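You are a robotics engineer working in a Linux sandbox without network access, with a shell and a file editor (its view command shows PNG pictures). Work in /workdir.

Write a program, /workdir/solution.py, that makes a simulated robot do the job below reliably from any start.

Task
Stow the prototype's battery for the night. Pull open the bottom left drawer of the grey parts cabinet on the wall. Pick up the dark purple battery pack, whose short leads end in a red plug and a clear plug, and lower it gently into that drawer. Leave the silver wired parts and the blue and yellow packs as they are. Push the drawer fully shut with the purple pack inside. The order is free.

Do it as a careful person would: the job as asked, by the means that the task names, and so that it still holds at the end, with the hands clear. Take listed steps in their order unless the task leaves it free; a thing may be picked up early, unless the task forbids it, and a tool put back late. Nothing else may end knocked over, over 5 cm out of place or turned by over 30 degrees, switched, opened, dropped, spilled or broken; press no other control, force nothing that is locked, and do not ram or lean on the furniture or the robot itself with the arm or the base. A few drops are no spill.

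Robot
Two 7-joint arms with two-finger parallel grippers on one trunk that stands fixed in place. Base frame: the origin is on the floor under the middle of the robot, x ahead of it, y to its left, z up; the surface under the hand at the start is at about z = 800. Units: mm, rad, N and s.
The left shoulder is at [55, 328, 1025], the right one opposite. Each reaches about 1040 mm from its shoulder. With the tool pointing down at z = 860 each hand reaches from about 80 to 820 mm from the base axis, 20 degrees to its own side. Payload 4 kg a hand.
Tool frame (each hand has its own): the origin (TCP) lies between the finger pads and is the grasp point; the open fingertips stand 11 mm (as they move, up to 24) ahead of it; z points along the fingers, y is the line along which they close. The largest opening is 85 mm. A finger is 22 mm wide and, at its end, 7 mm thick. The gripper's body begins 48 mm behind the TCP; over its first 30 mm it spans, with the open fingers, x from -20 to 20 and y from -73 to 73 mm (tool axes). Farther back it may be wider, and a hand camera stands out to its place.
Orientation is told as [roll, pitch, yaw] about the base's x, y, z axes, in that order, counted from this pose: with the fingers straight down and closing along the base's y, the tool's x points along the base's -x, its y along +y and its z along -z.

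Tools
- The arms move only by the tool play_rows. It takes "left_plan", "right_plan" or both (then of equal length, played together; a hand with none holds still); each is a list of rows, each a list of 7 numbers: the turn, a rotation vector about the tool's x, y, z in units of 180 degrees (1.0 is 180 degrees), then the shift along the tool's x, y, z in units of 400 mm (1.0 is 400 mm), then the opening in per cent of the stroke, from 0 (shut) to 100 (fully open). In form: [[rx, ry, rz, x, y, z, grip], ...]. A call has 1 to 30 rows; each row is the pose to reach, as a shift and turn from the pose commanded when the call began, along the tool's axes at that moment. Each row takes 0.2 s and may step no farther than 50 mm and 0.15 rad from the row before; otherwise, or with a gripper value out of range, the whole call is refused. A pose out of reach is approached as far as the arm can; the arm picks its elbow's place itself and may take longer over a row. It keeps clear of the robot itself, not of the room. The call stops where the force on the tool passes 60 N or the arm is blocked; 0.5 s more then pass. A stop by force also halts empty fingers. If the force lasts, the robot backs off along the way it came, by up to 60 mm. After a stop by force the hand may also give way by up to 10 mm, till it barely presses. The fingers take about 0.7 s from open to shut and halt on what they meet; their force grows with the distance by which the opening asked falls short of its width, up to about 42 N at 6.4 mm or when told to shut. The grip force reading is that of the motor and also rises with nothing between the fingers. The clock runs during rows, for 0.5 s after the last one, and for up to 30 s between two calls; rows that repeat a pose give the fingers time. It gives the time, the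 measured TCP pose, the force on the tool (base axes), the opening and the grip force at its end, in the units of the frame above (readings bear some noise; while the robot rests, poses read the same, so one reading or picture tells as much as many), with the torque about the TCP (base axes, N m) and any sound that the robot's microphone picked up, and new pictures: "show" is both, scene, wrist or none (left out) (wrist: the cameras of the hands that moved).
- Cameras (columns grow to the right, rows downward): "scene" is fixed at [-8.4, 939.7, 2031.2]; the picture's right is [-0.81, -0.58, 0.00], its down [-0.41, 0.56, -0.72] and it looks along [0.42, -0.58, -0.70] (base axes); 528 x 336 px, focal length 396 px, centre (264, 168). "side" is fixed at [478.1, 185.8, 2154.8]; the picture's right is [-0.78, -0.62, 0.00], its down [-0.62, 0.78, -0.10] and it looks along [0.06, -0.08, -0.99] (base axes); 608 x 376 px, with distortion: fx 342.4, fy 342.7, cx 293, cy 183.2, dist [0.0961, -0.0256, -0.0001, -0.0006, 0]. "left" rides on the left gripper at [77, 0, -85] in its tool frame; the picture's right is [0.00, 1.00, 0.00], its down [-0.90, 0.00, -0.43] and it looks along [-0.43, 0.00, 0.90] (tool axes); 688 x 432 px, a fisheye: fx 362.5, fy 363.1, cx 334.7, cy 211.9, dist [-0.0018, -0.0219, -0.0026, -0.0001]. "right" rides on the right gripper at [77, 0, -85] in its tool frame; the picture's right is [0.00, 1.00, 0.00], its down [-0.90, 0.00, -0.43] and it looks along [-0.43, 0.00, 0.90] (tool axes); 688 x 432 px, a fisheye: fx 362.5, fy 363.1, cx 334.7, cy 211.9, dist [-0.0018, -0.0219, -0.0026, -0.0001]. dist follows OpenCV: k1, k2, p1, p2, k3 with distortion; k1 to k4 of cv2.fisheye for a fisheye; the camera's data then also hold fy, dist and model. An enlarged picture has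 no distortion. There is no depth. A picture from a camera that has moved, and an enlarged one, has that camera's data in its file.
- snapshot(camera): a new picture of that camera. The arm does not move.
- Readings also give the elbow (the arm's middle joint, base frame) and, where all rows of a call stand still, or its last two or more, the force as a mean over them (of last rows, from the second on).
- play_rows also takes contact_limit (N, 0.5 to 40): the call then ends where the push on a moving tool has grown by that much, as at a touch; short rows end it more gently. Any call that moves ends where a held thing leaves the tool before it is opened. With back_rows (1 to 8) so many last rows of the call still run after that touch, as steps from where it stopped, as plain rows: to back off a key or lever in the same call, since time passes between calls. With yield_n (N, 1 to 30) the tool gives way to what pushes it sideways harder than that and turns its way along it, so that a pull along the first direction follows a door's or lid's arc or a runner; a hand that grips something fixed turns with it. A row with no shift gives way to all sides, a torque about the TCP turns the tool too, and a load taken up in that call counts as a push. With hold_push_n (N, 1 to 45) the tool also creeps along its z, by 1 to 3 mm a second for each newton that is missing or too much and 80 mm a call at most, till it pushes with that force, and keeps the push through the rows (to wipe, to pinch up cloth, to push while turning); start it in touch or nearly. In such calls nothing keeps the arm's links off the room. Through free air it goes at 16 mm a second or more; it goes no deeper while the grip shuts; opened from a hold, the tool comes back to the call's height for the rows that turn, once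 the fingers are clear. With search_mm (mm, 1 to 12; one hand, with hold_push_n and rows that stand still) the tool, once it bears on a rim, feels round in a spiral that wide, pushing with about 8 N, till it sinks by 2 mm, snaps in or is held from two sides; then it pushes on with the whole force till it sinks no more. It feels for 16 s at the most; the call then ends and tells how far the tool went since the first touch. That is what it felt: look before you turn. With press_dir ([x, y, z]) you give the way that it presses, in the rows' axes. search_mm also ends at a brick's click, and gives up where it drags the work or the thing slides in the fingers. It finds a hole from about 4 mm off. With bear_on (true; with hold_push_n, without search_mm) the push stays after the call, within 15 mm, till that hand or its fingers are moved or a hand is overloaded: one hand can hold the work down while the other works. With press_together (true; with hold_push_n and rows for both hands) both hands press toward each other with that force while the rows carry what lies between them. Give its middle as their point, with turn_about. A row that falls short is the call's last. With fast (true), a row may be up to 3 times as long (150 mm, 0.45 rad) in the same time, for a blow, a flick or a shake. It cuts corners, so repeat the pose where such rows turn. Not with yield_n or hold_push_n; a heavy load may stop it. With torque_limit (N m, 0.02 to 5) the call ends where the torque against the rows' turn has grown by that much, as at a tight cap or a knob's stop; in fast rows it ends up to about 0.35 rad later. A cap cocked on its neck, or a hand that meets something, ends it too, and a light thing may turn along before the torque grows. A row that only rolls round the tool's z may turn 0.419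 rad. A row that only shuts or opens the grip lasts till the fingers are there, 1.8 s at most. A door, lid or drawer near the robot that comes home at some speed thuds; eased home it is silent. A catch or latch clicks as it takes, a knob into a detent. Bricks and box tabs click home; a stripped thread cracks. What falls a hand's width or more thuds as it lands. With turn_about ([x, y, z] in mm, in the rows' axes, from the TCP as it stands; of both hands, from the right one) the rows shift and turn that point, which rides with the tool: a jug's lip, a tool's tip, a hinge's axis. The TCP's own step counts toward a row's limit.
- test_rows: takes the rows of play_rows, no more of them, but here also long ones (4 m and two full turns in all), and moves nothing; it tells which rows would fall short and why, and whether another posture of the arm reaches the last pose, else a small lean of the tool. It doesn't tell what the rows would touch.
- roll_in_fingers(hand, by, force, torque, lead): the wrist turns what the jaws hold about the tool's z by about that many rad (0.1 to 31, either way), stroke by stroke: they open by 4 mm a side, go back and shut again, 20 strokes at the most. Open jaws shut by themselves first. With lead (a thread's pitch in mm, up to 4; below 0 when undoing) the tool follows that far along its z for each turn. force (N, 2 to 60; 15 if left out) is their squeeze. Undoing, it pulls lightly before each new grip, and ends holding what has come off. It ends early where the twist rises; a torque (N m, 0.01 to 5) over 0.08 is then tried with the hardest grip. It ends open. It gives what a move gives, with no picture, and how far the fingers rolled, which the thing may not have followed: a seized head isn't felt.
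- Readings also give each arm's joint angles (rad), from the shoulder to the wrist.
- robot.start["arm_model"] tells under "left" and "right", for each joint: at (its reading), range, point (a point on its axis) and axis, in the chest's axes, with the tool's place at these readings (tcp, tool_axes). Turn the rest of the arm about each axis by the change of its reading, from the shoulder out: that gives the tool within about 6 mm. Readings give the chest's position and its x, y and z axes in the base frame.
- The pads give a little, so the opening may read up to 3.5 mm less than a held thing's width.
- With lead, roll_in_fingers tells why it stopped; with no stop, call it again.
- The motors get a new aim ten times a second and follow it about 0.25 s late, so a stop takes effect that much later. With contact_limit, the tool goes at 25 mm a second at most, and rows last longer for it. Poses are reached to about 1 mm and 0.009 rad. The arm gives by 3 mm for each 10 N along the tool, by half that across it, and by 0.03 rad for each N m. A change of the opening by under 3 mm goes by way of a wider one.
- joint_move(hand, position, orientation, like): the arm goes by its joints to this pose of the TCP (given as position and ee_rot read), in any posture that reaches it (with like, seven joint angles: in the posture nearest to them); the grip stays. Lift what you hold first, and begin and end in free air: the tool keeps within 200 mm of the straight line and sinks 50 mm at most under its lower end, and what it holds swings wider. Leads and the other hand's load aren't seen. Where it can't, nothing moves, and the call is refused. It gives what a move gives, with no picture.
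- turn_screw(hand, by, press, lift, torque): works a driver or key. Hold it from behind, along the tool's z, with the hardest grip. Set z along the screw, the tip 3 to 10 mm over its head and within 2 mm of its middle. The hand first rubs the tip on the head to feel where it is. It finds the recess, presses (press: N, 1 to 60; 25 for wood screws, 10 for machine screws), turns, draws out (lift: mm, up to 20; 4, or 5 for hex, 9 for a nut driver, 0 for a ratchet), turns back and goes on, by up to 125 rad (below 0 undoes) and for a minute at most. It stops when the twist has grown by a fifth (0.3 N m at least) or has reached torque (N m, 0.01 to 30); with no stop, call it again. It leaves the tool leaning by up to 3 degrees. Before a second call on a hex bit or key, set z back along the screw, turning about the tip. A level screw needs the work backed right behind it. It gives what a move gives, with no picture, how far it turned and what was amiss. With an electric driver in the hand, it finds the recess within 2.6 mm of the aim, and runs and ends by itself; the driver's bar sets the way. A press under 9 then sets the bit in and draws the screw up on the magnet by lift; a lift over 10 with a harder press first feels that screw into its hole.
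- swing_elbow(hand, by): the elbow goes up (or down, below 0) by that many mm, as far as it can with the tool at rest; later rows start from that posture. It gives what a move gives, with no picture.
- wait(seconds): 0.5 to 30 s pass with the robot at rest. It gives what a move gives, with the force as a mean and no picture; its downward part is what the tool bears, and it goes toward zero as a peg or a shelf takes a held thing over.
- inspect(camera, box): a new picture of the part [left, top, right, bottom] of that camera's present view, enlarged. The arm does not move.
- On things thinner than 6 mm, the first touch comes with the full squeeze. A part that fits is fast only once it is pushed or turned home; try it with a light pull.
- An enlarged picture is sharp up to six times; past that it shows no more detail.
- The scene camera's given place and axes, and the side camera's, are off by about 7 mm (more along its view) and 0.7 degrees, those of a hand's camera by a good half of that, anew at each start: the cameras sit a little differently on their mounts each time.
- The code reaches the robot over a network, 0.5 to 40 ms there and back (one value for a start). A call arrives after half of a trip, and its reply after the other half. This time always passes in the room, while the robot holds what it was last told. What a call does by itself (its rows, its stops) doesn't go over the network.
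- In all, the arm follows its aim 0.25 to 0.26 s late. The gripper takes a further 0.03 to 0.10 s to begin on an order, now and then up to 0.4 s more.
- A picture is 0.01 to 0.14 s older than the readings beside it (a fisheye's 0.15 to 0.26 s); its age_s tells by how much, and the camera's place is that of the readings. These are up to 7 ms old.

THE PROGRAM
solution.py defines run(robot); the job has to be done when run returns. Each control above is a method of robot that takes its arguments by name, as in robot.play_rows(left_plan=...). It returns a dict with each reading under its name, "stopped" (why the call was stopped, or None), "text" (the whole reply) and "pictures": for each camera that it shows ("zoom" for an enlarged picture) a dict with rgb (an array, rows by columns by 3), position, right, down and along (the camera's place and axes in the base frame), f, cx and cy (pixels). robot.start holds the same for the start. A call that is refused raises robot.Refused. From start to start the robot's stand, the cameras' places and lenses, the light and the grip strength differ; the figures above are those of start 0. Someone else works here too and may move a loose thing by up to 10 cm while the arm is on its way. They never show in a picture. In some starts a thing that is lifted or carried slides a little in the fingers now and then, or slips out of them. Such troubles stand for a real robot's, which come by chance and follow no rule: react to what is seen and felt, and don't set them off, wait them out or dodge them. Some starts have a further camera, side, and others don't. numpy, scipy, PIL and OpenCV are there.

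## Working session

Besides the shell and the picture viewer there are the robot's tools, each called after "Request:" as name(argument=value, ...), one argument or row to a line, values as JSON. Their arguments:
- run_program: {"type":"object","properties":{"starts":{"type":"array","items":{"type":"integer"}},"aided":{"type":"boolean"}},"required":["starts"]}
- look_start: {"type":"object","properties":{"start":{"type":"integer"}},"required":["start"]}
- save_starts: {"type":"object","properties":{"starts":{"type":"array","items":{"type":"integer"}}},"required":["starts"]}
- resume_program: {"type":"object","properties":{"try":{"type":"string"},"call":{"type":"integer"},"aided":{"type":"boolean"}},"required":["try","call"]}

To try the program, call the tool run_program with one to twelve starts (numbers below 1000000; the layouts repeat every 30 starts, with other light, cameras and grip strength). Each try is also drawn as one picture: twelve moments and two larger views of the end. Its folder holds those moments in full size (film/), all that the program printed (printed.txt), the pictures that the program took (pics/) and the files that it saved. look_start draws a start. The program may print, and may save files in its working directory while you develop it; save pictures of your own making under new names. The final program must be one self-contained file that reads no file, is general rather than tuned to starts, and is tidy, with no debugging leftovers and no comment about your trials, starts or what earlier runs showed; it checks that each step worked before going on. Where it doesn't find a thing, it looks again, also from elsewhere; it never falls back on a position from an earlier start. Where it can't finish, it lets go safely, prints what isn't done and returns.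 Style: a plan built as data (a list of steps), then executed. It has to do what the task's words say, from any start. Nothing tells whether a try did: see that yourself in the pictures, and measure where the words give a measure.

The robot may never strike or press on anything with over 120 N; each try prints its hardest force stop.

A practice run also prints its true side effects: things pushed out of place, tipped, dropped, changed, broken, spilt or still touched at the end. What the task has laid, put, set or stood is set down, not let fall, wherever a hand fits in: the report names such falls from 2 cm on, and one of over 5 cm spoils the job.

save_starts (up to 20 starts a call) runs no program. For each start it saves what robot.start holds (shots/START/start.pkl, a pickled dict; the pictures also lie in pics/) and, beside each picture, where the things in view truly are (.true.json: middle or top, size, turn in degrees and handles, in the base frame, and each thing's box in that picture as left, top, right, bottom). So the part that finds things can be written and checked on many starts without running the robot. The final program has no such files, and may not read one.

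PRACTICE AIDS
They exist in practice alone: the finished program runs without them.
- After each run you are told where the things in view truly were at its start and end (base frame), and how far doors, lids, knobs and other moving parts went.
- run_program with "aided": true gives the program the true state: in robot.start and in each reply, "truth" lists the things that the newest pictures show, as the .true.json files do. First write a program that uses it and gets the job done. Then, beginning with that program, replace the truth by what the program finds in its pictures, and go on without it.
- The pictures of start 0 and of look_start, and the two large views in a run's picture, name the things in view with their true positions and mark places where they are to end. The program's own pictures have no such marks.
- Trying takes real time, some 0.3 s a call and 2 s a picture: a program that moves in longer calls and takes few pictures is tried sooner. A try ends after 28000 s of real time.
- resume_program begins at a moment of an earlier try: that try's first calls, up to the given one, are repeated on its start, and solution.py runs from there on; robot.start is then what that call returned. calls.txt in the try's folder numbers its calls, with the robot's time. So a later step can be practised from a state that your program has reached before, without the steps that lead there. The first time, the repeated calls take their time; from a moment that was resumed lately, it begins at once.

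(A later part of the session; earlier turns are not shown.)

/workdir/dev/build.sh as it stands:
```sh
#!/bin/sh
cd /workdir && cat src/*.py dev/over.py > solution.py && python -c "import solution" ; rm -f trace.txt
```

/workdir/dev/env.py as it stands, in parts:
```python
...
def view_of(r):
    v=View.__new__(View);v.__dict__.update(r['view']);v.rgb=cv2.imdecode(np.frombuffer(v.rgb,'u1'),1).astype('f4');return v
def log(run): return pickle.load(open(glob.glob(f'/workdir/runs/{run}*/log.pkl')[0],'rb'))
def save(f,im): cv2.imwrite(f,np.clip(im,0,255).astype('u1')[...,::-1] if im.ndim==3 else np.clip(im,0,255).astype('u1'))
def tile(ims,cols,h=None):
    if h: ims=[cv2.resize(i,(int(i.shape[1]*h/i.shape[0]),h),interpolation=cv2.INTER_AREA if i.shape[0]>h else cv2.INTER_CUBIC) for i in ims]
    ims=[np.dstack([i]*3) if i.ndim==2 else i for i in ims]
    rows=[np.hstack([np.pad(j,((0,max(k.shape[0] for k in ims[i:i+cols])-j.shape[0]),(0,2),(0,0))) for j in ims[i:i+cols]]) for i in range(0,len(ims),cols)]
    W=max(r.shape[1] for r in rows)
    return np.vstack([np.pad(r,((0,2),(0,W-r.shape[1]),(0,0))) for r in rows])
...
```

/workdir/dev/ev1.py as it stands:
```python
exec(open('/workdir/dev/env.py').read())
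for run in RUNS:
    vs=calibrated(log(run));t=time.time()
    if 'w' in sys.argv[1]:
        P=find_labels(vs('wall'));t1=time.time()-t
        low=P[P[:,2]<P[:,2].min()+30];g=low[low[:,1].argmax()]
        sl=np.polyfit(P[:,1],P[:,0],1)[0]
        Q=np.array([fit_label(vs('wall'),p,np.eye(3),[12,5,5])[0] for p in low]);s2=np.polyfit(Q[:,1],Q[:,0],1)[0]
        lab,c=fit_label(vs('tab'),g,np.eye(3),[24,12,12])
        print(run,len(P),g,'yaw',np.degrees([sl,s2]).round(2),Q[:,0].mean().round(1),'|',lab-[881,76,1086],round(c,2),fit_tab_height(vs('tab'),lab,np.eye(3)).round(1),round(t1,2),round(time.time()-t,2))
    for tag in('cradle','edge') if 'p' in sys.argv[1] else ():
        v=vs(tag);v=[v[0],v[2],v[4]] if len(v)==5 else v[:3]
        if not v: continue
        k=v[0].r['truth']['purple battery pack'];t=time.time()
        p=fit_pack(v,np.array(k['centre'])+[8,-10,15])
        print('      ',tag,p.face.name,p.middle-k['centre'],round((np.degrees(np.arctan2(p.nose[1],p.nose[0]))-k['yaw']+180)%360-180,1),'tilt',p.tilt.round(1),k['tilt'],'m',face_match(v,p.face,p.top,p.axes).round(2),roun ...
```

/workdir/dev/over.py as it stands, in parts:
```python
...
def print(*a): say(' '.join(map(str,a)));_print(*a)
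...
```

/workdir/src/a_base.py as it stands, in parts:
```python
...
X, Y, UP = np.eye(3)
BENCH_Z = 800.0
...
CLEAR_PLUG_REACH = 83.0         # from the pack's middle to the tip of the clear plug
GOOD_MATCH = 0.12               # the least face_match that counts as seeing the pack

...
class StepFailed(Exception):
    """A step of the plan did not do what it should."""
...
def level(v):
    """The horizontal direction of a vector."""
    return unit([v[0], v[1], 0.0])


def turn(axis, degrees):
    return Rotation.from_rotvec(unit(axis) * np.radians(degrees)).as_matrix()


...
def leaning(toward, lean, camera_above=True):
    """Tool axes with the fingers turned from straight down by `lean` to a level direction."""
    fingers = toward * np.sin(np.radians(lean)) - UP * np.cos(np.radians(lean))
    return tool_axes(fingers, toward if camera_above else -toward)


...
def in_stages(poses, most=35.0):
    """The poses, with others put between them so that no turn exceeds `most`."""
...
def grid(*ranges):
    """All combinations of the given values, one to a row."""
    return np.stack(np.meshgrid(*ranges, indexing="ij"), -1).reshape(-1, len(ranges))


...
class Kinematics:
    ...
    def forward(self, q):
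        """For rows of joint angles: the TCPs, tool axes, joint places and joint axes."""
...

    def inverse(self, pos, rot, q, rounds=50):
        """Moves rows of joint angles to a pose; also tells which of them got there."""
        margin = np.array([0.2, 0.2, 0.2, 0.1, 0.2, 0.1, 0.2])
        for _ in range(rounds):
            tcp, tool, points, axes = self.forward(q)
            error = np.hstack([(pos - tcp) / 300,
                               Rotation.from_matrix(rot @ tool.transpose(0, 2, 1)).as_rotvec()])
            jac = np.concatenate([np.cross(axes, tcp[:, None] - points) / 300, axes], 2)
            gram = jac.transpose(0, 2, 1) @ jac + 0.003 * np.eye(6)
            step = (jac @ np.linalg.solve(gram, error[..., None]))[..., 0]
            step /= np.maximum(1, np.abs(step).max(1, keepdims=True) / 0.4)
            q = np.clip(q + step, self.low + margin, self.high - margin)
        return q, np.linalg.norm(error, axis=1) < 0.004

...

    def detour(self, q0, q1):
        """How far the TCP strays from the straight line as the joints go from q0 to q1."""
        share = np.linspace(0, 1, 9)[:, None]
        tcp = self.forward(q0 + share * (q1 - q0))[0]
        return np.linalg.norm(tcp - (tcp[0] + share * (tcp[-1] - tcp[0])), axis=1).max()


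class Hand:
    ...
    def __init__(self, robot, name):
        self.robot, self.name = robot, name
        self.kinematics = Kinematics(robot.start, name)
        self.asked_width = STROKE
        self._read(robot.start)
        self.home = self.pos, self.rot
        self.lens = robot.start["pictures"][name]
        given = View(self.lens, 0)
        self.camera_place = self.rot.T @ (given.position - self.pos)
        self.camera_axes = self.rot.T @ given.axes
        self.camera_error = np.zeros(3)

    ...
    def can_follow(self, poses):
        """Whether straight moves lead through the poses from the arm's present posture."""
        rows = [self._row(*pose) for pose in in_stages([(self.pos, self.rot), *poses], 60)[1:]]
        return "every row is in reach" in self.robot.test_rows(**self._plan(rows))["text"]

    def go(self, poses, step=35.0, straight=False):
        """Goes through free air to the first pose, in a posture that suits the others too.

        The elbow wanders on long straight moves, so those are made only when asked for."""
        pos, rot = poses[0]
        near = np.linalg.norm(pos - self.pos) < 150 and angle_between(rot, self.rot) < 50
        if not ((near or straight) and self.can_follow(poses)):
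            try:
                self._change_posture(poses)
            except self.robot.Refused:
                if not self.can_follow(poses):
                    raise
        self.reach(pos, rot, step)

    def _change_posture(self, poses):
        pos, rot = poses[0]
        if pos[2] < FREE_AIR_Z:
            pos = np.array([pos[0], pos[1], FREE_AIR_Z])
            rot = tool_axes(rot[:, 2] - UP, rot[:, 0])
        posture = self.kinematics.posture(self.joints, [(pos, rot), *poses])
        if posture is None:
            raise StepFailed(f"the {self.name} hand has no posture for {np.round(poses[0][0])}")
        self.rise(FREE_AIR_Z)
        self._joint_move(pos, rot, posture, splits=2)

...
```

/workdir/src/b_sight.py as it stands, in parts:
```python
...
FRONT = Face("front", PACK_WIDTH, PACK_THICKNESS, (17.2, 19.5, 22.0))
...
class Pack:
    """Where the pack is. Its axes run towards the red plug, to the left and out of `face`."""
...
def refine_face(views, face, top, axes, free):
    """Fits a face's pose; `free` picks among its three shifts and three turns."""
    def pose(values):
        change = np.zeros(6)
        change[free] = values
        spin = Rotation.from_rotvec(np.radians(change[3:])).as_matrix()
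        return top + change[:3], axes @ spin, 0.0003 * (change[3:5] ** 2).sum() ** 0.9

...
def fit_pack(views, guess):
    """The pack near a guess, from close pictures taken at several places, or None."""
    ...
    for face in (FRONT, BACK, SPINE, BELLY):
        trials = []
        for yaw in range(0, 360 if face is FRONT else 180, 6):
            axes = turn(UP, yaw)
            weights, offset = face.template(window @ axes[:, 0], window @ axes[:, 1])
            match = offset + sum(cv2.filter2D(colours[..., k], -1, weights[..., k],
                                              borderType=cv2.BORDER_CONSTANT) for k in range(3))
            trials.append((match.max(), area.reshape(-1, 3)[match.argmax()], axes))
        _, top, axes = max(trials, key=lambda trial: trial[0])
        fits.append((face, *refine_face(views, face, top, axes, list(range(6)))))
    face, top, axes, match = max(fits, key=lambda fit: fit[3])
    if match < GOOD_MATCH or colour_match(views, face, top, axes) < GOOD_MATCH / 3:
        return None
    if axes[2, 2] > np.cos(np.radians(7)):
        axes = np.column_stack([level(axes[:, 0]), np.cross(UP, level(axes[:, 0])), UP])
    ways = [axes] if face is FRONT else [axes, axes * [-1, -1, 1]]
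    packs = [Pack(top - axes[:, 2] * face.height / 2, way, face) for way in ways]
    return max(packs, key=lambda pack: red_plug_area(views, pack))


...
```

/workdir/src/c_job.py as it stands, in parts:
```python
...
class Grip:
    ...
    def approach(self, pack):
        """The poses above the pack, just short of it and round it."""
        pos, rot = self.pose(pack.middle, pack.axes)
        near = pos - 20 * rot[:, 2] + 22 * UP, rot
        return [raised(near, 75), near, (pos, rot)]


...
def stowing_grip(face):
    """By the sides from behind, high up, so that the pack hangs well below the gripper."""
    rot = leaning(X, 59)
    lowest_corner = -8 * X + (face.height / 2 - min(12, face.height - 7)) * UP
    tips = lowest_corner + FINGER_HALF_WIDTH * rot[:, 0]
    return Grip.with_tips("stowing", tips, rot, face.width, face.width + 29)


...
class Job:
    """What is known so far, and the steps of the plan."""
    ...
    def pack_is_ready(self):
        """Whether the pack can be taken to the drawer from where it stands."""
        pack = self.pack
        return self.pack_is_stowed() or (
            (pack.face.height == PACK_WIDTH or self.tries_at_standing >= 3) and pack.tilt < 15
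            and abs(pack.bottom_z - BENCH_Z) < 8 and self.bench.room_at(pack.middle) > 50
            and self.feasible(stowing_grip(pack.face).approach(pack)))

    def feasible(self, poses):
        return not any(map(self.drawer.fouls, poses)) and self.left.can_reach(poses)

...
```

View /workdir/view/a.png

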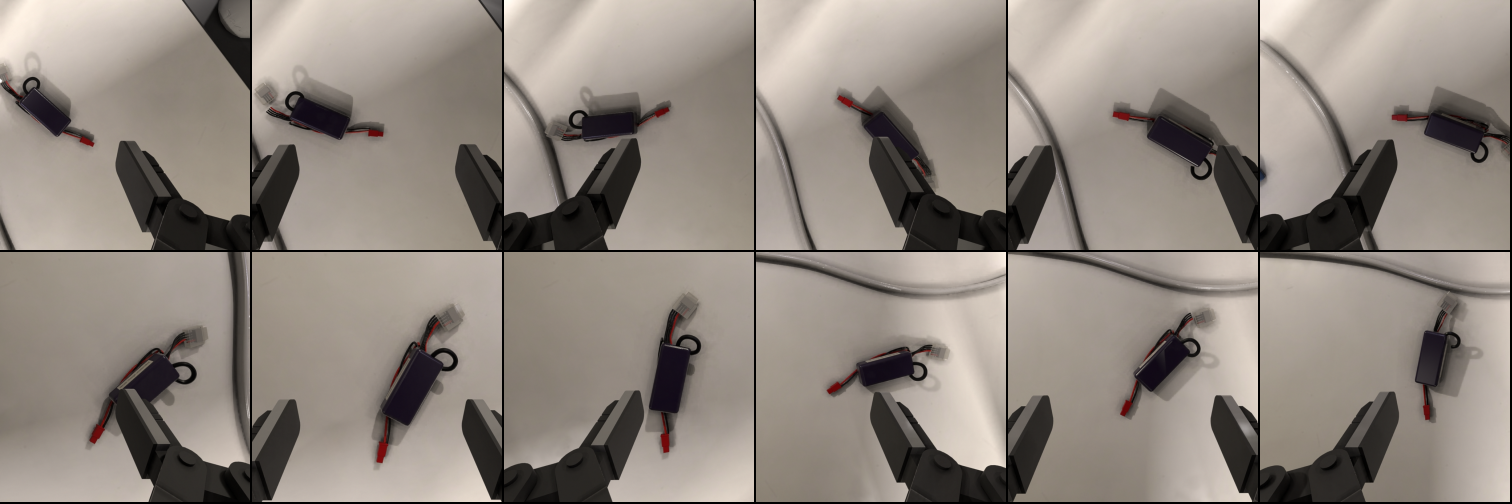

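```bash
cd /workdir && sed -n '/== \[130\]/,/== \[161\]/p' runs/021_start19/trace.txt | grep -v "test_rows\|Could" | cut -c1-125 | head -24; sed -n '/== \[6[0-9]\].*see how/,/== \[78\]/p' runs/021_start19/trace.txt | sed 's/ F\[[^]]*\]//'| cut -c1-100 | grep -v fit_; ls runs/021_start19/film; python - <<'E'
exec(open('dev/env.py').read())
L=log('021_start19');ims=[]
for r in L:
    if 130<r['n']<182:
        t=r['truth'].get('purple battery pack',{});print(r['n'],end=' ');ims.append(view_of(r).rgb)
save('view/a.png',tile(ims[:12],6,250))
E
```

```text
== [130] 248.0s stand the pack on a clear patch
      [131] l [ 392.8  205.  1028.7] w85.3 F[ 0.4  0.7 -0.3] q[-1.   0.4 -1.8  2.   0.6  1.  -0.9] el1417.7 
   [132] joint_move left [ 401.  248. 1030.] [ 0.6  0.2  0.   1.8  0.4  1.3 -1.9]
      [133] l [401.7 248.6 931.3] w85.3 F[-0.1 -0.8 -0.3] q[ 0.9  0.5  0.   2.   0.8  1.2 -2.5] el1392.3 
      [134] l [400.2 247.4 858.1] w85.3 F[0.3 0.2 0. ] q[ 0.9  0.7  0.   2.1  0.8  1.1 -2.7] el1355.4 
 last look back[412.1 276.  808.2] 157.6 t0 m1.09 | D124.8 pur[410 277 811] 158.0 172 red[347 290 804] -92.0 92 cle[476 250 8
      [136] l [406.  262.4 822.3] w85.3 F[ 1.1 -0.3 -0.6] q[ 0.9  0.8  0.1  2.1  0.9  1.  -2.8] el1331.4 
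      [137] l [406.1 261.9 824.9] w63.1 F[ 0.2 -0.4  5. ] q[ 0.9  0.8  0.1  2.1  0.9  1.  -2.8] el1332.3 
      [138] l [405.9 262.5 882.3] w63.1 F[ 0.7 -0.6  1.2] q[ 0.9  0.6  0.1  2.1  0.8  1.1 -2.6] el1371.1 
      [140] l [362.2 300.4 879.7] w63.1 F[ 1.2 -0.2 -0.2] q[-0.5  0.8 -0.5  1.7 -0.1  1.3 -0.6] el1330.8 
      [141] l [359.2 299.8 840.7] w63.1 F[0.2 0.4 1.7] q[-0.5  0.8 -0.5  1.8 -0.1  1.2 -0.6] el1310.3 
      [142] l [360.8 298.8 836.9] w63.1 F[ 0.5 -0.7  1.5] q[-0.5  0.8 -0.5  1.8 -0.1  1.2 -0.6] el1307.0 STOP
      [143] l [359.4 298.7 837.1] w85.4 F[ 1.  -1.   0.7] q[-0.5  0.8 -0.5  1.8 -0.1  1.2 -0.6] el1307.0 
      [144] l [370.  308.  877.6] w85.4 F[-0.7 -0.8 -0.2] q[-0.5  0.8 -0.5  1.7 -0.1  1.3 -0.6] el1326.4 
      [145] l [370.1 307.2 929.4] w85.4 F[-0.6  0.1 -0.4] q[-0.5  0.6 -0.5  1.7 -0.1  1.4 -0.6] el1375.5 
== [145] 280.7s see how the pack stands
      [146] l [ 367.3  306.5 1030.3] w85.4 F[-0.4  0.  -0.3] q[-0.6  0.3 -0.6  1.7 -0.1  1.5 -0.7] el1426.6 
   [147] joint_move left [ 309.  238. 1030.] [ 0.5  0.1  0.   1.9  0.1  1.4 -2.7]
      [148] l [308.7 237.6 939.5] w85.4 F[0.4 0.1 0.8] q[ 0.6  0.3  0.1  1.9  0.1  1.3 -2.8] el1419.0 
      [150] l [358.6 280.5 939. ] w85.4 F[-0.3  0.3  0.7] q[ 0.5  0.4  0.1  1.8  0.2  1.3 -2.7] el1412.6 
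      [152] l [411.2 320.  941.4] w85.4 F[ 0.  -1.   0.7] q[ 0.4  0.5  0.2  1.7  0.2  1.3 -2.6] el1398.9 
 fit_pack [350. 290. 814.] -> front[328.9 246.4 813. ] 58.5 t0 m0.27 | D124.6 pur[329 246 812] 57.0 17 red[370 296 817] -50.0
      [154] l [ 409.9  319.9 1029.3] w85.4 F[0.  0.6 0.8] q[ 0.3  0.3  0.2  1.6  0.1  1.5 -2.4] el1426.5 
   [155] joint_move left [ 288.  194. 1030.] [ 0.9  0.1  0.3  1.9  0.   1.4 -2.9]
== [63] 126.2s see how the pack stands
      [64] l [ 374.3  274.3 1030.3] w84.7 q[ 2.6 -0.5  2.   1.6  0.5  1.7 -0.1] el1390.7 
   [65] joint_move left [ 411.  264. 1030.] [ 2.3 -0.9  1.3  1.7  0.7  1.6  1.2]
      [66] l [413.  262.5 940.1] w84.7 q[ 2.2 -1.2  1.4  1.8  0.7  1.5  1.3] el1200.0 
      [68] l [357.2 302.4 941.1] w84.7 q[ 2.1 -1.1  1.3  2.   0.7  1.5  1.3] el1204.5 
      [70] l [304.5 337.  939.4] w84.7 q[ 1.9 -1.2  1.3  2.1  0.6  1.5  1.3] el1201.5 
== [71] 136.9s pick the pack up
      [73] l [374.9 321.8 944.2] w44.6 q[ 2.1 -1.5  1.4  1.6  0.5  1.7  1.5] el1051.6 
      [74] l [374.  320.1 870.8] w44.6 q[ 2.1 -1.6  1.5  1.6  0.6  1.7  1.6] el1006.1 
 last look spine[349.6 288.8 813.6] -127.4 t0 m0.51 | D124.8 pur[350 289 814] -128.0 89 cle[398 342 
      [76] l [363.4 306.7 836.9] w44.6 q[ 2.1 -1.7  1.6  1.7  0.7  1.6  1.6] el982.7 
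      [77] l [363.5 306.6 837.1] w16.1 q[ 2.1 -1.7  1.6  1.7  0.7  1.6  1.6] el985.2 
      [78] l [363.6 307.5 897.1] w16.1 q[ 2.1 -1.6  1.5  1.7  0.5  1.7  1.5] el1023.7 
== [78] 151.1s lower the pack into the drawer
00_0s.png
01_30s.png
02_52s.png
03_78s.png
04_108s.png
05_141s.png
06_165s.png
07_217s.png
08_273s.png
09_345s.png
10_410s.png
11_500s.png
135 149 151 153 157 159 161 167 179 181 
```

View /workdir/view/a.png

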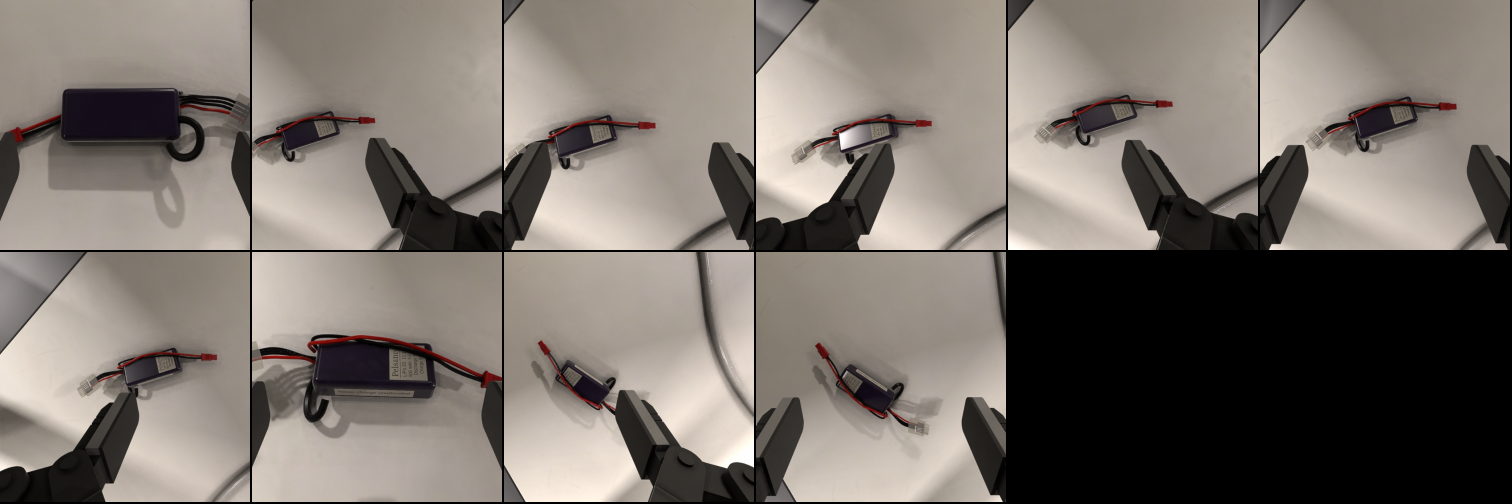

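```bash
cd /workdir && sed -n '/find the purple/,/pull the drawer/p' runs/021_start19/trace.txt | head -30 | sed 's/ F\[[^]]*\]//'| cut -c1-100 | grep -v "fit_\|last look\|joint_move" | sed -n '2,22p'; grep -h -m1 "joint_move left" runs/0{19,20,21}*/trace.txt | sort | uniq -c | head; grep "joint_move left" runs/021_start19/trace.txt | head -5
```

```text
      [20] l [ 391.2  299.9 1091. ] w84.9 q[ 0.9 -0.3  0.5  2.   0.4  1.  -0.5] el1424.3 
      [23] l [ 390.8  579.2 1090. ] w84.9 q[ 1.  -0.6  1.3  1.8  0.5  1.1  0.2] el1380.1 
      [26] l [ 581.1  579.3 1091.1] w84.9 q[ 1.8 -0.6  1.8  1.4  0.6  1.1  0.1] el1368.0 
      [29] l [ 561.1  300.4 1090.3] w84.9 q[ 2.2 -0.3  1.8  1.7  0.5  1.  -0.5] el1423.0 
      [32] l [575.6 663.  983.4] w84.9 q[ 1.9 -0.7  2.   1.5  0.9  0.9 -0.5] el1340.6 
      [34] l [606.4 606.3 981.6] w84.9 q[ 2.  -0.7  2.   1.5  0.9  0.9 -0.7] el1345.7 
      [36] l [634.6 548.1 981.8] w84.9 q[ 2.2 -0.7  2.1  1.5  1.   1.  -0.8] el1345.8 
== [37] 67.8s stand the pack on a clear patch
      [39] l [592.5 601.4 967.6] w84.9 q[ 1.6 -0.8  2.   2.   1.3  0.2 -0.5] el1334.3 
      [40] l [592.1 603.1 892.6] w84.9 q[ 2.  -0.7  2.7  2.   1.1 -0.3 -0.4] el1358.2 
      [42] l [605.  601.  857.6] w84.9 q[ 2.1 -0.7  2.7  2.   0.9 -0.4 -0.2] el1337.0 
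      [43] l [605.1 600.9 857.8] w63.7 q[ 2.1 -0.7  2.7  2.   0.9 -0.3 -0.2] el1338.5 
      [44] l [604.8 601.5 901.7] w63.7 q[ 2.  -0.7  2.5  2.   1.  -0.2 -0.3] el1352.4 
      [46] l [359.9 282.3 879.6] w62.9 q[ 2.9 -0.9  2.2  1.7  0.6  1.7 -0.3] el1279.6 
      [47] l [360.6 280.1 840.2] w62.9 q[ 2.9 -1.   2.3  1.7  0.7  1.6 -0.4] el1255.1 
      [48] l [362.2 281.7 831.1] w62.9 q[ 2.9 -1.   2.3  1.7  0.7  1.6 -0.3] el1249.1 STOP
      [49] l [362.2 281.7 831.1] w84.7 q[ 2.9 -1.   2.3  1.7  0.7  1.6 -0.3] el1249.1 
      [50] l [373.2 273.9 870.8] w84.7 q[ 2.9 -1.   2.2  1.6  0.6  1.7 -0.3] el1268.0 
      [51] l [373.3 274.2 928.9] w84.7 q[ 2.8 -0.8  2.1  1.7  0.6  1.6 -0.3] el1328.7 
== [51] 94.3s pull the drawer open
== [82] 155.3s find the purple pack
      1    [16] joint_move left [ 391.  300. 1091.] [ 0.9 -0.3  0.5  2.   0.4  1.  -0.5]
      1    [16] joint_move left [ 391.  302. 1096.] [-0.4 -0.3 -0.4  2.  -0.1  1.   0.1]
      1    [16] joint_move left [ 394.  299. 1089.] [ 1.  -0.3  0.6  2.   0.4  1.  -0.6]
      1    [16] joint_move left [ 394.  302. 1096.] [-0.7 -0.3 -0.6  2.  -0.3  1.   0.2]
      1    [16] joint_move left [ 397.  300. 1087.] [-0.4 -0.3 -0.4  2.  -0.1  0.9  0.1]
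      1    [16] joint_move left [ 399.  304. 1087.] [-0.4 -0.3 -0.4  2.  -0.1  0.9  0.1]
      1    [16] joint_move left [ 401.  302. 1097.] [-0.7 -0.3 -0.6  2.  -0.2  1.   0.2]
      1    [17] joint_move left [ 400.  301. 1083.] [-0.7 -0.3 -0.6  2.  -0.3  0.9  0.2]
      1    [19] joint_move left [ 391.  300. 1091.] [ 0.9 -0.3  0.5  2.   0.4  1.  -0.5]
      1    [21] joint_move left [ 398.  303. 1090.] [-0.7 -0.3 -0.6  2.  -0.3  1.   0.2]
   [19] joint_move left [ 391.  300. 1091.] [ 0.9 -0.3  0.5  2.   0.4  1.  -0.5]
   [22] joint_move left [ 391.  580. 1091.] [ 1.  -0.6  1.3  1.8  0.5  1.1  0.2]
   [25] joint_move left [ 581.  580. 1091.] [ 1.8 -0.6  1.8  1.4  0.6  1.1  0.1]
   [28] joint_move left [ 561.  300. 1091.] [ 2.2 -0.3  1.8  1.7  0.5  1.  -0.5]
   [31] joint_move left [ 576.  663. 1030.] [ 2.1 -0.8  2.1  1.1  0.7  1.3 -0.3]
```

```bash
cd /workdir && python - <<'E'
p='src/a_base.py';s=open(p).read()
i=s.index('    def inverse(self');j=s.index('    def detour(self')
s=s[:i]+'''    def inverse(self, pos, rot, q, rounds=50, keep_swing=False):
        """Moves rows of joint angles to a pose; also tells which of them got there."""
        margin = np.array([0.2, 0.2, 0.2, 0.1, 0.2, 0.1, 0.2])
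        for _ in range(rounds):
            tcp, tool, points, axes = self.forward(q)
            error = np.hstack([(pos - tcp) / 300,
                               Rotation.from_matrix(rot @ tool.transpose(0, 2, 1)).as_rotvec()])
            jac = np.concatenate([np.cross(axes, tcp[:, None] - points) / 300, axes], 2)
            jac[:, 2] *= not keep_swing
            gram = jac.transpose(0, 2, 1) @ jac + 0.003 * np.eye(6)
            step = (jac @ np.linalg.solve(gram, error[..., None]))[..., 0]
            step /= np.maximum(1, np.abs(step).max(1, keepdims=True) / 0.4)
            q = np.clip(q + step, self.low + margin, self.high - margin)
        return q, np.linalg.norm(error, axis=1) < 0.004

    def posture(self, now, poses):
        """Elbow-up joint angles at the first pose from which the others follow, or None."""
        pos, rot = poses[0]
        out = level(pos - 300 * rot[:, 2] - self.shoulder)
        facing = np.arctan2(out[1], out[0]) * self.axes[0, 2]
        seeds = grid([facing], [0.6], [-1, -0.5, 0, 0.5, 1], [1.5], [-1.2, 1.2], [-1, 1], [-2, 0, 2])
        first, good = self.inverse(pos, rot, seeds, keep_swing=True)
        first = q = first[good & (np.abs(first[:, 0] - facing) < 1.5)]
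        strain = np.zeros(len(q))
        for pos, rot in in_stages(poses):
            if len(q) == 0:
                return None
            q, good = self.inverse(pos, rot, q, rounds=20)
            elbow_sag = np.maximum(0, self.shoulder[2] + 230 - self.forward(q)[2][:, 3, 2])
            near_limit = np.maximum(0, np.abs(q[:, ::2]) - 2.2).sum(1)
            strain = np.maximum(strain, elbow_sag / 25 + 5 * near_limit)
            first, q, strain = first[good], q[good], strain[good]
        if len(q) == 0:
            return None
        cost = strain + 1.5 * np.abs(first[:, 2]) + 0.5 * np.linalg.norm(first - now, axis=1)
        return first[np.argmin(cost + np.array([self.detour(now, f) for f in first]) / 100)]

'''+s[j:]
s=s.replace('self.home = self.pos, self.rot','self.home = self.pos, leaning(X, 20)')
s=s.replace('''                if not self.can_follow(poses):
                    raise
        self.reach''','''                if not self.can_follow(poses):
                    self._change_posture([self.home])
                    self._change_posture(poses)
        self.reach''')
open(p,'w').write(s)
E
cat > dev/t9.py <<'E'
exec(open('dev/env.py').read())
def groups(run):
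    L=[r for r in log(run) if r['tag'] in('find_pack','check_ready','check_stowed') and r['args']]
    for i in range(0,len(L)-2,3): yield L[i:i+3]
for run in sys.argv[1:]:
  for g in groups(run):
    ks=[r['truth'].get('purple battery pack') for r in g]
    if None in ks or ks[0]['centre']!=ks[2]['centre'] or ks[0]['tilt'] in(0,89,90,91): continue
    vs=[view_of(r) for r in g];k=ks[0];t=time.time()
    p=fit_pack(vs,g[0]['args'][0]);t=time.time()-t
    if p is None: print(run,g[0]['n'],None,k);continue
    out=[]
    for r in(-20,0,20):
        top,ax,m=refine_face(vs,p.face,p.top,p.axes@turn(X,r+1e-6),list(range(6)));out.append((round(np.degrees(np.arcsin(ax[2,1]))),round(np.degrees(np.arcsin(ax[2,0]))),round(m,2)))
    print(run,g[0]['n'],p.face.name,p.middle-k['centre'],round(p.tilt),'true',k['tilt'],out,round(t,1))
E
python dev/t9.py 021_start19 020_start19 020_start18 019_start16 | sed 's/np.float[0-9]*//g'
```

```text
021_start19 126 back [ 1.6  -2.11 -2.84] 0 true 172 [(-15, -1, (0.99)), (-1, -1, (1.0)), (14, -1, (0.98))] 3.1
021_start19 149 front [-0.12  0.44  1.03] 0 true 17 [(-18, -2, (0.28)), (-1, -3, (0.27)), (13, -6, (0.22))] 3.2
021_start19 157 front [ 0.83  0.41 -2.66] 0 true 17 [(-18, 0, (0.31)), (-1, 1, (0.29)), (18, 1, (0.24))] 3.1
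021_start19 179 front [ 0.29 -2.38  0.41] 0 true 17 [(-21, 3, (0.59)), (-2, 2, (0.47)), (17, 4, (0.44))] 3.9
020_start19 87 back [ 1.46  1.15 -8.41] 0 true 171 [(-19, 2, (0.91)), (-5, 5, (0.91)), (1, 4, (0.84))] 3.5
020_start19 94 back [-0.54 -1.91 -4.07] 0 true 171 [(-23, -1, (1.07)), (3, 0, (1.04)), (17, 0, (1.06))] 3.3
020_start19 179 None {'name': 'purple battery pack', 'centre': [372.0, 215.0, 810.0], 'size': [63.0, 28.0, 16.0], 'yaw': -132.0, 'tilt': 171, 'foot_top_z': [800.0, 820.0]}
020_start19 206 back [ 1.32 -2.51 -3.52] 0 true 171 [(-18, 0, (1.04)), (-1, 0, (1.04)), (13, 0, (1.01))] 3.5
020_start19 284 spine [-0.32 -5.1   1.48] 0 true 75 [(-14, 1, (0.44)), (2, 1, (0.46)), (20, 1, (0.47))] 3.6
019_start16 89 spine [-1.72 -1.23 -0.52] 0 true 76 [(-14, 3, (0.38)), (2, 1, (0.4)), (19, 1, (0.41))] 3.2
```

```bash
cd /workdir && python - <<'E'
p='src/b_sight.py';s=open(p).read()
s=s.replace('''        _, top, axes = max(trials, key=lambda trial: trial[0])
        fits.append((face, *refine_face(views, face, top, axes, list(range(6)))))
''','''        _, top, axes = max(trials, key=lambda trial: trial[0])
        rolls = (0, -LOOP_TILT) if face is FRONT else (0,)
        fits += [(face, *refine_face(views, face, top, axes @ turn(X, roll), range(6))) for roll in rolls]
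''')
s=s.replace('''    ways = [axes] if face is FRONT''','''    top[2] = max(top[2], BENCH_Z + face.height)
    ways = [axes] if face is FRONT''')
s=s.replace('change[free] = values','change[list(free)] = values')
open(p,'w').write(s)
p='src/a_base.py';s=open(p).read()
s=s.replace('''GOOD_MATCH =''','''LOOP_TILT = 17.0                # lying front up on the bench, it is propped up by its cable loop
GOOD_MATCH =''')
open(p,'w').write(s)
E
python dev/ev1.py p | grep cradle | awk '{print $NF, $(NF-1), $(NF-4)}' | tr '\n' ';'
cat > dev/scen_flat.py <<'E'

# scenario: the pack is laid flat and stowed flat
_pt=Job.plan_transfer
def plan_transfer(job):
    grip,target,roll=_pt(job);job.tries_at_standing=3
    if grip.name=='ends' and job.pack.middle[2]>830: return grip,Pack(target.middle-4*UP,turn(UP,-100),FRONT),np.eye(3)
    return grip,target,roll
Job.plan_transfer=plan_transfer
E
sed -i 's#dev/over.py >#dev/over.py $1 >#' dev/build.sh; sed -i 's/pack.tilt < 15/pack.tilt < 25/' src/c_job.py; dev/build.sh dev/scen_flat.py
```

```text
4.4 0.88 0.0;4.5 0.89 0.0;4.5 0.89 0.0;4.1 0.89 0.0;3.7 0.87 0.0;4.5 0.86 0.0;4.3 0.84 0.0;3.9 0.9 0.0;4.3 0.89 0.0;4.6 0.89 0.0;3.4 0.88 0.0;
```

Request:
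run_program(
  starts=[24,25],
  aided=true,
)

```text
start 24: the program ran to its end; ended at 149 s after 90 calls; force stops 0; side effects: none; picture: runs/022_start24/film.png
truly, at the start (base frame, mm): bottom left parts cabinet drawer middle [955.0, 76.0, 1089.0], slid to 0.0 (shut 0.0, open 125.0); purple battery pack middle [619.0, 605.0, 843.0], turned -88.0 degrees; bottom left parts cabinet drawer inside top [956.0, 76.0, 1072.0], turned -90.0 degrees; parts dish middle [600.0, -295.0, 821.0], turned -90.0 degrees; bare spare frame middle [534.0, -130.0, 801.0], turned -20.0 degrees; red battery plug middle [608.0, 541.0, 846.0], turned 162.0 degrees; blue spare pack middle [620.0, 205.0, 808.0], turned 0.0 degrees
truly, at the end (base frame, mm): bottom left parts cabinet drawer middle [955.0, 76.0, 1089.0], slid to 0.0 (shut 0.0, open 125.0); purple battery pack middle [619.0, 605.0, 843.0], turned -88.0 degrees; red battery plug middle [608.0, 541.0, 846.0], turned 162.0 degrees; red pack lead middle [625.0, 598.0, 852.0]; black pack lead middle [624.0, 598.0, 851.0]; sleeved voltage regulator middle [645.0, 605.0, 840.0], turned -90.0 degrees; red slip ring lead middle [645.0, 644.0, 838.0]; red balance lead middle [621.0, 650.0, 845.0]; axle carrier middle [626.0, 607.0, 823.0], turned -89.0 degrees; black slip ring lead middle [647.0, 642.0, 836.0]; black balance lead middle [623.0, 651.0, 844.0]; black balance lead middle [624.0, 651.0, 843.0]; black balance lead middle [626.0, 652.0, 843.0]; black regulator lead middle [649.0, 639.0, 831.0]; red power socket middle [670.0, 632.0, 828.0], turned 66.0 degrees; red regulator lead middle [647.0, 641.0, 830.0]
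truly, parts that move: bottom left parts cabinet drawer slides from 0 (shut) to 125 (open) mm: 0 at the start, 0 to 0 on the way, 0 at the end; parts scale tare button slides from 0 (shut) to 2 (open) mm: -0 at the start, -0 to -0 on the way, -0 at the end; programmer start key slides from 0 (shut) to 2 (open) mm: -0 at the start, -0 to -0 on the way, -0 at the end; programmer press arm turns from 0 (shut) to 100 (open) degrees: 100 at the start, 100 to 100 on the way, 100 at the end; third third parts cabinet drawer slides from 0 (shut) to 125 (open) mm: 0 at the start, 0 to 0 on the way, 0 at the end; bottom third parts cabinet drawer slides from 0 (shut) to 125 (open) mm: 0 at the start, 0 to 0 on the way, 0 at the end; sensor tester start key slides from 0 (shut) to 2 (open) mm: -0 at the start, -0 to -0 on the way, -0 at the end; sensor tester press arm turns from 0 (shut) to 100 (open) degrees: 100 at the start, 100 to 100 on the way, 100 at the end
Could not stand the pack on a clear patch: the left hand has no posture for [593. 605. 968.].
Could not stand the pack on a clear patch: the left hand has no posture for [593. 605. 968.].
Could not stand the pack on a clear patch: the left hand has no posture for [592. 604. 967.].
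Could not stand the pack on a clear patch: the left hand has no posture for [593. 605. 969.].
Could not stand the pack on a clear patch: the left hand has no posture for [593. 605. 969.].
Could not stand the pack on a clear patch: the left hand has no posture for [593. 605. 968.].
Could not stand the pack on a clear patch: the left hand has no posture for [593. 605. 968.].
Not done: stand the pack on a clear patch; pull the drawer open; see how the pack stands; pick the pack up; lower the pack into the drawer; see that the pack lies inside; take the left hand clear; push the drawer shut; see that the drawer is shut; take the right hand clear.

start 25: the program ran to its end; ended at 148 s after 90 calls; force stops 0; side effects: none; picture: runs/022_start25/film.png
truly, at the start (base frame, mm): bottom left parts cabinet drawer middle [955.0, 76.0, 1089.0], slid to 0.0 (shut 0.0, open 125.0); purple battery pack middle [619.0, 605.0, 843.0], turned -88.0 degrees; bottom left parts cabinet drawer inside top [956.0, 76.0, 1072.0], turned -90.0 degrees; parts dish middle [600.0, -295.0, 821.0], turned -90.0 degrees; bare spare frame middle [534.0, -130.0, 801.0], turned -20.0 degrees; red battery plug middle [608.0, 541.0, 846.0], turned 162.0 degrees; blue spare pack middle [620.0, 205.0, 808.0], turned 0.0 degrees
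truly, at the end (base frame, mm): bottom left parts cabinet drawer middle [955.0, 76.0, 1089.0], slid to 0.0 (shut 0.0, open 125.0); purple battery pack middle [619.0, 605.0, 843.0], turned -88.0 degrees; red battery plug middle [608.0, 541.0, 846.0], turned 162.0 degrees; red pack lead middle [625.0, 598.0, 852.0]; black pack lead middle [624.0, 598.0, 851.0]; sleeved voltage regulator middle [645.0, 605.0, 840.0], turned -90.0 degrees; red slip ring lead middle [645.0, 644.0, 838.0]; red balance lead middle [621.0, 650.0, 845.0]; axle carrier middle [626.0, 607.0, 823.0], turned -89.0 degrees; black balance lead middle [623.0, 651.0, 844.0]; black slip ring lead middle [647.0, 642.0, 836.0]; black balance lead middle [624.0, 651.0, 843.0]; black balance lead middle [626.0, 652.0, 843.0]; black regulator lead middle [649.0, 639.0, 831.0]; red power socket middle [670.0, 632.0, 828.0], turned 66.0 degrees; black sleeved pack cable middle [604.0, 638.0, 834.0]
truly, parts that move: bottom left parts cabinet drawer slides from 0 (shut) to 125 (open) mm: 0 at the start, 0 to 0 on the way, 0 at the end; parts scale tare button slides from 0 (shut) to 2 (open) mm: -0 at the start, -0 to -0 on the way, -0 at the end; programmer press arm turns from 0 (shut) to 100 (open) degrees: 100 at the start, 100 to 100 on the way, 100 at the end; third third parts cabinet drawer slides from 0 (shut) to 125 (open) mm: 0 at the start, 0 to 0 on the way, 0 at the end; bottom third parts cabinet drawer slides from 0 (shut) to 125 (open) mm: 0 at the start, 0 to 0 on the way, 0 at the end; third right parts cabinet drawer slides from 0 (shut) to 125 (open) mm: 0 at the start, 0 to 0 on the way, 0 at the end; bottom right parts cabinet drawer slides from 0 (shut) to 125 (open) mm: 0 at the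 start, 0 to 0 on the way, 0 at the end; programmer start key slides from 0 (shut) to 2 (open) mm: -0 at the start, -0 to -0 on the way, -0 at the end
Could not stand the pack on a clear patch: the left hand has no posture for [590. 605. 967.].
Could not stand the pack on a clear patch: the left hand has no posture for [590. 605. 969.].
Could not stand the pack on a clear patch: the left hand has no posture for [590. 605. 968.].
Could not stand the pack on a clear patch: the left hand has no posture for [590. 605. 969.].
Could not stand the pack on a clear patch: the left hand has no posture for [590. 605. 969.].
Could not stand the pack on a clear patch: the left hand has no posture for [589. 605. 967.].
Could not stand the pack on a clear patch: the left hand has no posture for [590. 605. 969.].
Not done: stand the pack on a clear patch; pull the drawer open; see how the pack stands; pick the pack up; lower the pack into the drawer; see that the pack lies inside; take the left hand clear; push the drawer shut; see that the drawer is shut; take the right hand clear.
```

```bash
cd /workdir && python - <<'E'
p='src/a_base.py';s=open(p).read()
s=s.replace('''        posture = self.kinematics.posture(self.joints, [(pos, rot), *poses])
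        if posture is None:
            raise StepFailed(f"the {self.name} hand has no posture for {np.round(poses[0][0])}")
''','''        for ahead in (poses, poses[:2]):
            posture = self.kinematics.posture(self.joints, [(pos, rot), *ahead])
            if posture is not None:
                break
        else:
            raise StepFailed(f"the {self.name} hand has no posture for {np.round(poses[0][0])}")
''')
open(p,'w').write(s)
E
cat > dev/scen_flat.py <<'E'

# scenario: the pack is laid flat and stowed flat
_pt=Job.plan_transfer
def plan_transfer(job):
    grip,target,roll=_pt(job);job.tries_at_standing=3
    if grip.name=='ends' and job.pack.middle[2]>830:
        for yaw in(-140,-160,-120,170):
            p=Pack(np.array([370,400,811.]),turn(UP,yaw),FRONT)
            if job.feasible(grip.approach(p)) and job.feasible(stowing_grip(FRONT).approach(p)): return grip,p,np.eye(3)
    return grip,target,roll
Job.plan_transfer=plan_transfer
E
dev/build.sh dev/scen_flat.py
```

```text
(no output)
```

Request:
run_program(
  starts=[24,25],
  aided=true,
)

```text
start 24: the program ran to its end; ended at 236 s after 115 calls; force stops 0; side effects: none; picture: runs/023_start24/film.png
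truly, at the start (base frame, mm): bottom left parts cabinet drawer middle [955.0, 76.0, 1089.0], slid to 0.0 (shut 0.0, open 125.0); purple battery pack middle [619.0, 605.0, 843.0], turned -88.0 degrees; bottom left parts cabinet drawer inside top [956.0, 76.0, 1072.0], turned -90.0 degrees; parts dish middle [600.0, -295.0, 821.0], turned -90.0 degrees; bare spare frame middle [534.0, -130.0, 801.0], turned -20.0 degrees; red battery plug middle [608.0, 541.0, 846.0], turned 162.0 degrees; blue spare pack middle [620.0, 205.0, 808.0], turned 0.0 degrees
truly, at the end (base frame, mm): bottom left parts cabinet drawer middle [955.0, 76.0, 1089.0], slid to 0.0 (shut 0.0, open 125.0); purple battery pack middle [963.0, 75.0, 1086.0], turned -24.0 degrees; parts dish middle [600.0, -295.0, 821.0], turned -90.0 degrees; bare spare frame middle [534.0, -130.0, 801.0], turned -20.0 degrees; blue spare pack middle [620.0, 205.0, 808.0], turned 0.0 degrees
truly, parts that move: bottom left parts cabinet drawer slides from 0 (shut) to 125 (open) mm: 0 at the start, 0 to 124.8 on the way, 0 at the end; parts scale tare button slides from 0 (shut) to 2 (open) mm: -0 at the start, -0 to -0 on the way, -0 at the end; programmer start key slides from 0 (shut) to 2 (open) mm: -0 at the start, -0 to -0 on the way, -0 at the end; programmer press arm turns from 0 (shut) to 100 (open) degrees: 100 at the start, 100 to 100 on the way, 100 at the end; third third parts cabinet drawer slides from 0 (shut) to 125 (open) mm: 0 at the start, 0 to 0 on the way, 0 at the end; bottom third parts cabinet drawer slides from 0 (shut) to 125 (open) mm: 0 at the start, 0 to 0 on the way, 0 at the end; sensor tester start key slides from 0 (shut) to 2 (open) mm: -0 at the start, -0 to -0 on the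 way, -0 at the end; sensor tester press arm turns from 0 (shut) to 100 (open) degrees: 100 at the start, 100 to 100 on the way, 100 at the end
The purple pack is in the bottom left drawer, and the drawer is shut.

start 25: the program ran to its end; ended at 234 s after 115 calls; force stops 0; side effects: none; picture: runs/023_start25/film.png
truly, at the start (base frame, mm): bottom left parts cabinet drawer middle [955.0, 76.0, 1089.0], slid to 0.0 (shut 0.0, open 125.0); purple battery pack middle [619.0, 605.0, 843.0], turned -88.0 degrees; bottom left parts cabinet drawer inside top [956.0, 76.0, 1072.0], turned -90.0 degrees; parts dish middle [600.0, -295.0, 821.0], turned -90.0 degrees; bare spare frame middle [534.0, -130.0, 801.0], turned -20.0 degrees; red battery plug middle [608.0, 541.0, 846.0], turned 162.0 degrees; blue spare pack middle [620.0, 205.0, 808.0], turned 0.0 degrees
truly, at the end (base frame, mm): bottom left parts cabinet drawer middle [955.0, 76.0, 1089.0], slid to 0.0 (shut 0.0, open 125.0); purple battery pack middle [961.0, 72.0, 1086.0], turned -23.0 degrees; parts dish middle [600.0, -295.0, 821.0], turned -90.0 degrees; bare spare frame middle [534.0, -130.0, 801.0], turned -20.0 degrees; blue spare pack middle [620.0, 205.0, 808.0], turned 0.0 degrees
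truly, parts that move: bottom left parts cabinet drawer slides from 0 (shut) to 125 (open) mm: 0 at the start, 0 to 124.8 on the way, 0 at the end; parts scale tare button slides from 0 (shut) to 2 (open) mm: -0 at the start, -0 to -0 on the way, -0 at the end; programmer press arm turns from 0 (shut) to 100 (open) degrees: 100 at the start, 100 to 100 on the way, 100 at the end; third third parts cabinet drawer slides from 0 (shut) to 125 (open) mm: 0 at the start, 0 to 0 on the way, 0 at the end; bottom third parts cabinet drawer slides from 0 (shut) to 125 (open) mm: 0 at the start, 0 to 0 on the way, 0 at the end; third right parts cabinet drawer slides from 0 (shut) to 125 (open) mm: 0 at the start, 0 to 0 on the way, 0 at the end; bottom right parts cabinet drawer slides from 0 (shut) to 125 (open) mm: 0 at the start, 0 to 0 on the way, 0 at the end; programmer start key slides from 0 (shut) to 2 (open) mm: -0 at the start, -0 to -0 on the way, -0 at the end
The purple pack is in the bottom left drawer, and the drawer is shut.
```

```bash
cd /workdir && ls && ls runs | tail -5 && wc -l src/*.py dev/*.py && cat dev/build.sh dev/sum.sh
```

```text
dev
pics
runs
shots
solution.py
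src
start0
view
021_start23
022_start24
022_start25
023_start24
023_start25
   398 src/a_base.py
   280 src/b_sight.py
   590 src/c_job.py
    16 dev/cam.py
    98 dev/collect.py
   388 dev/collect2_full.py
    29 dev/env.py
    16 dev/ev1.py
    24 dev/kin.py
    40 dev/lib.py
    13 dev/m.py
     1 dev/model.py
    12 dev/mont.py
    61 dev/over.py
    11 dev/resume_head.py
    11 dev/scen_flat.py
    31 dev/spy.py
    29 dev/t1.py
    21 dev/t2.py
    39 dev/t3.py
     7 dev/t4.py
    12 dev/t5.py
    27 dev/t6.py
     9 dev/t7.py
    14 dev/t8.py
    15 dev/t9.py
  2192 total
#!/bin/sh
cd /workdir && cat src/*.py dev/over.py $1 > solution.py && python -c "import solution" ; rm -f trace.txt
#!/bin/sh
# short summary of traces
for d in "$@"; do echo "#### $d"; grep -v '^      \[\|^== \|joint_move left\|joint_move right' $d/trace.txt | sed 's/ red\[[^]]*\] [-0-9.]* [0-9]*//; s/  */ /g' | cut -c1-170; done
```

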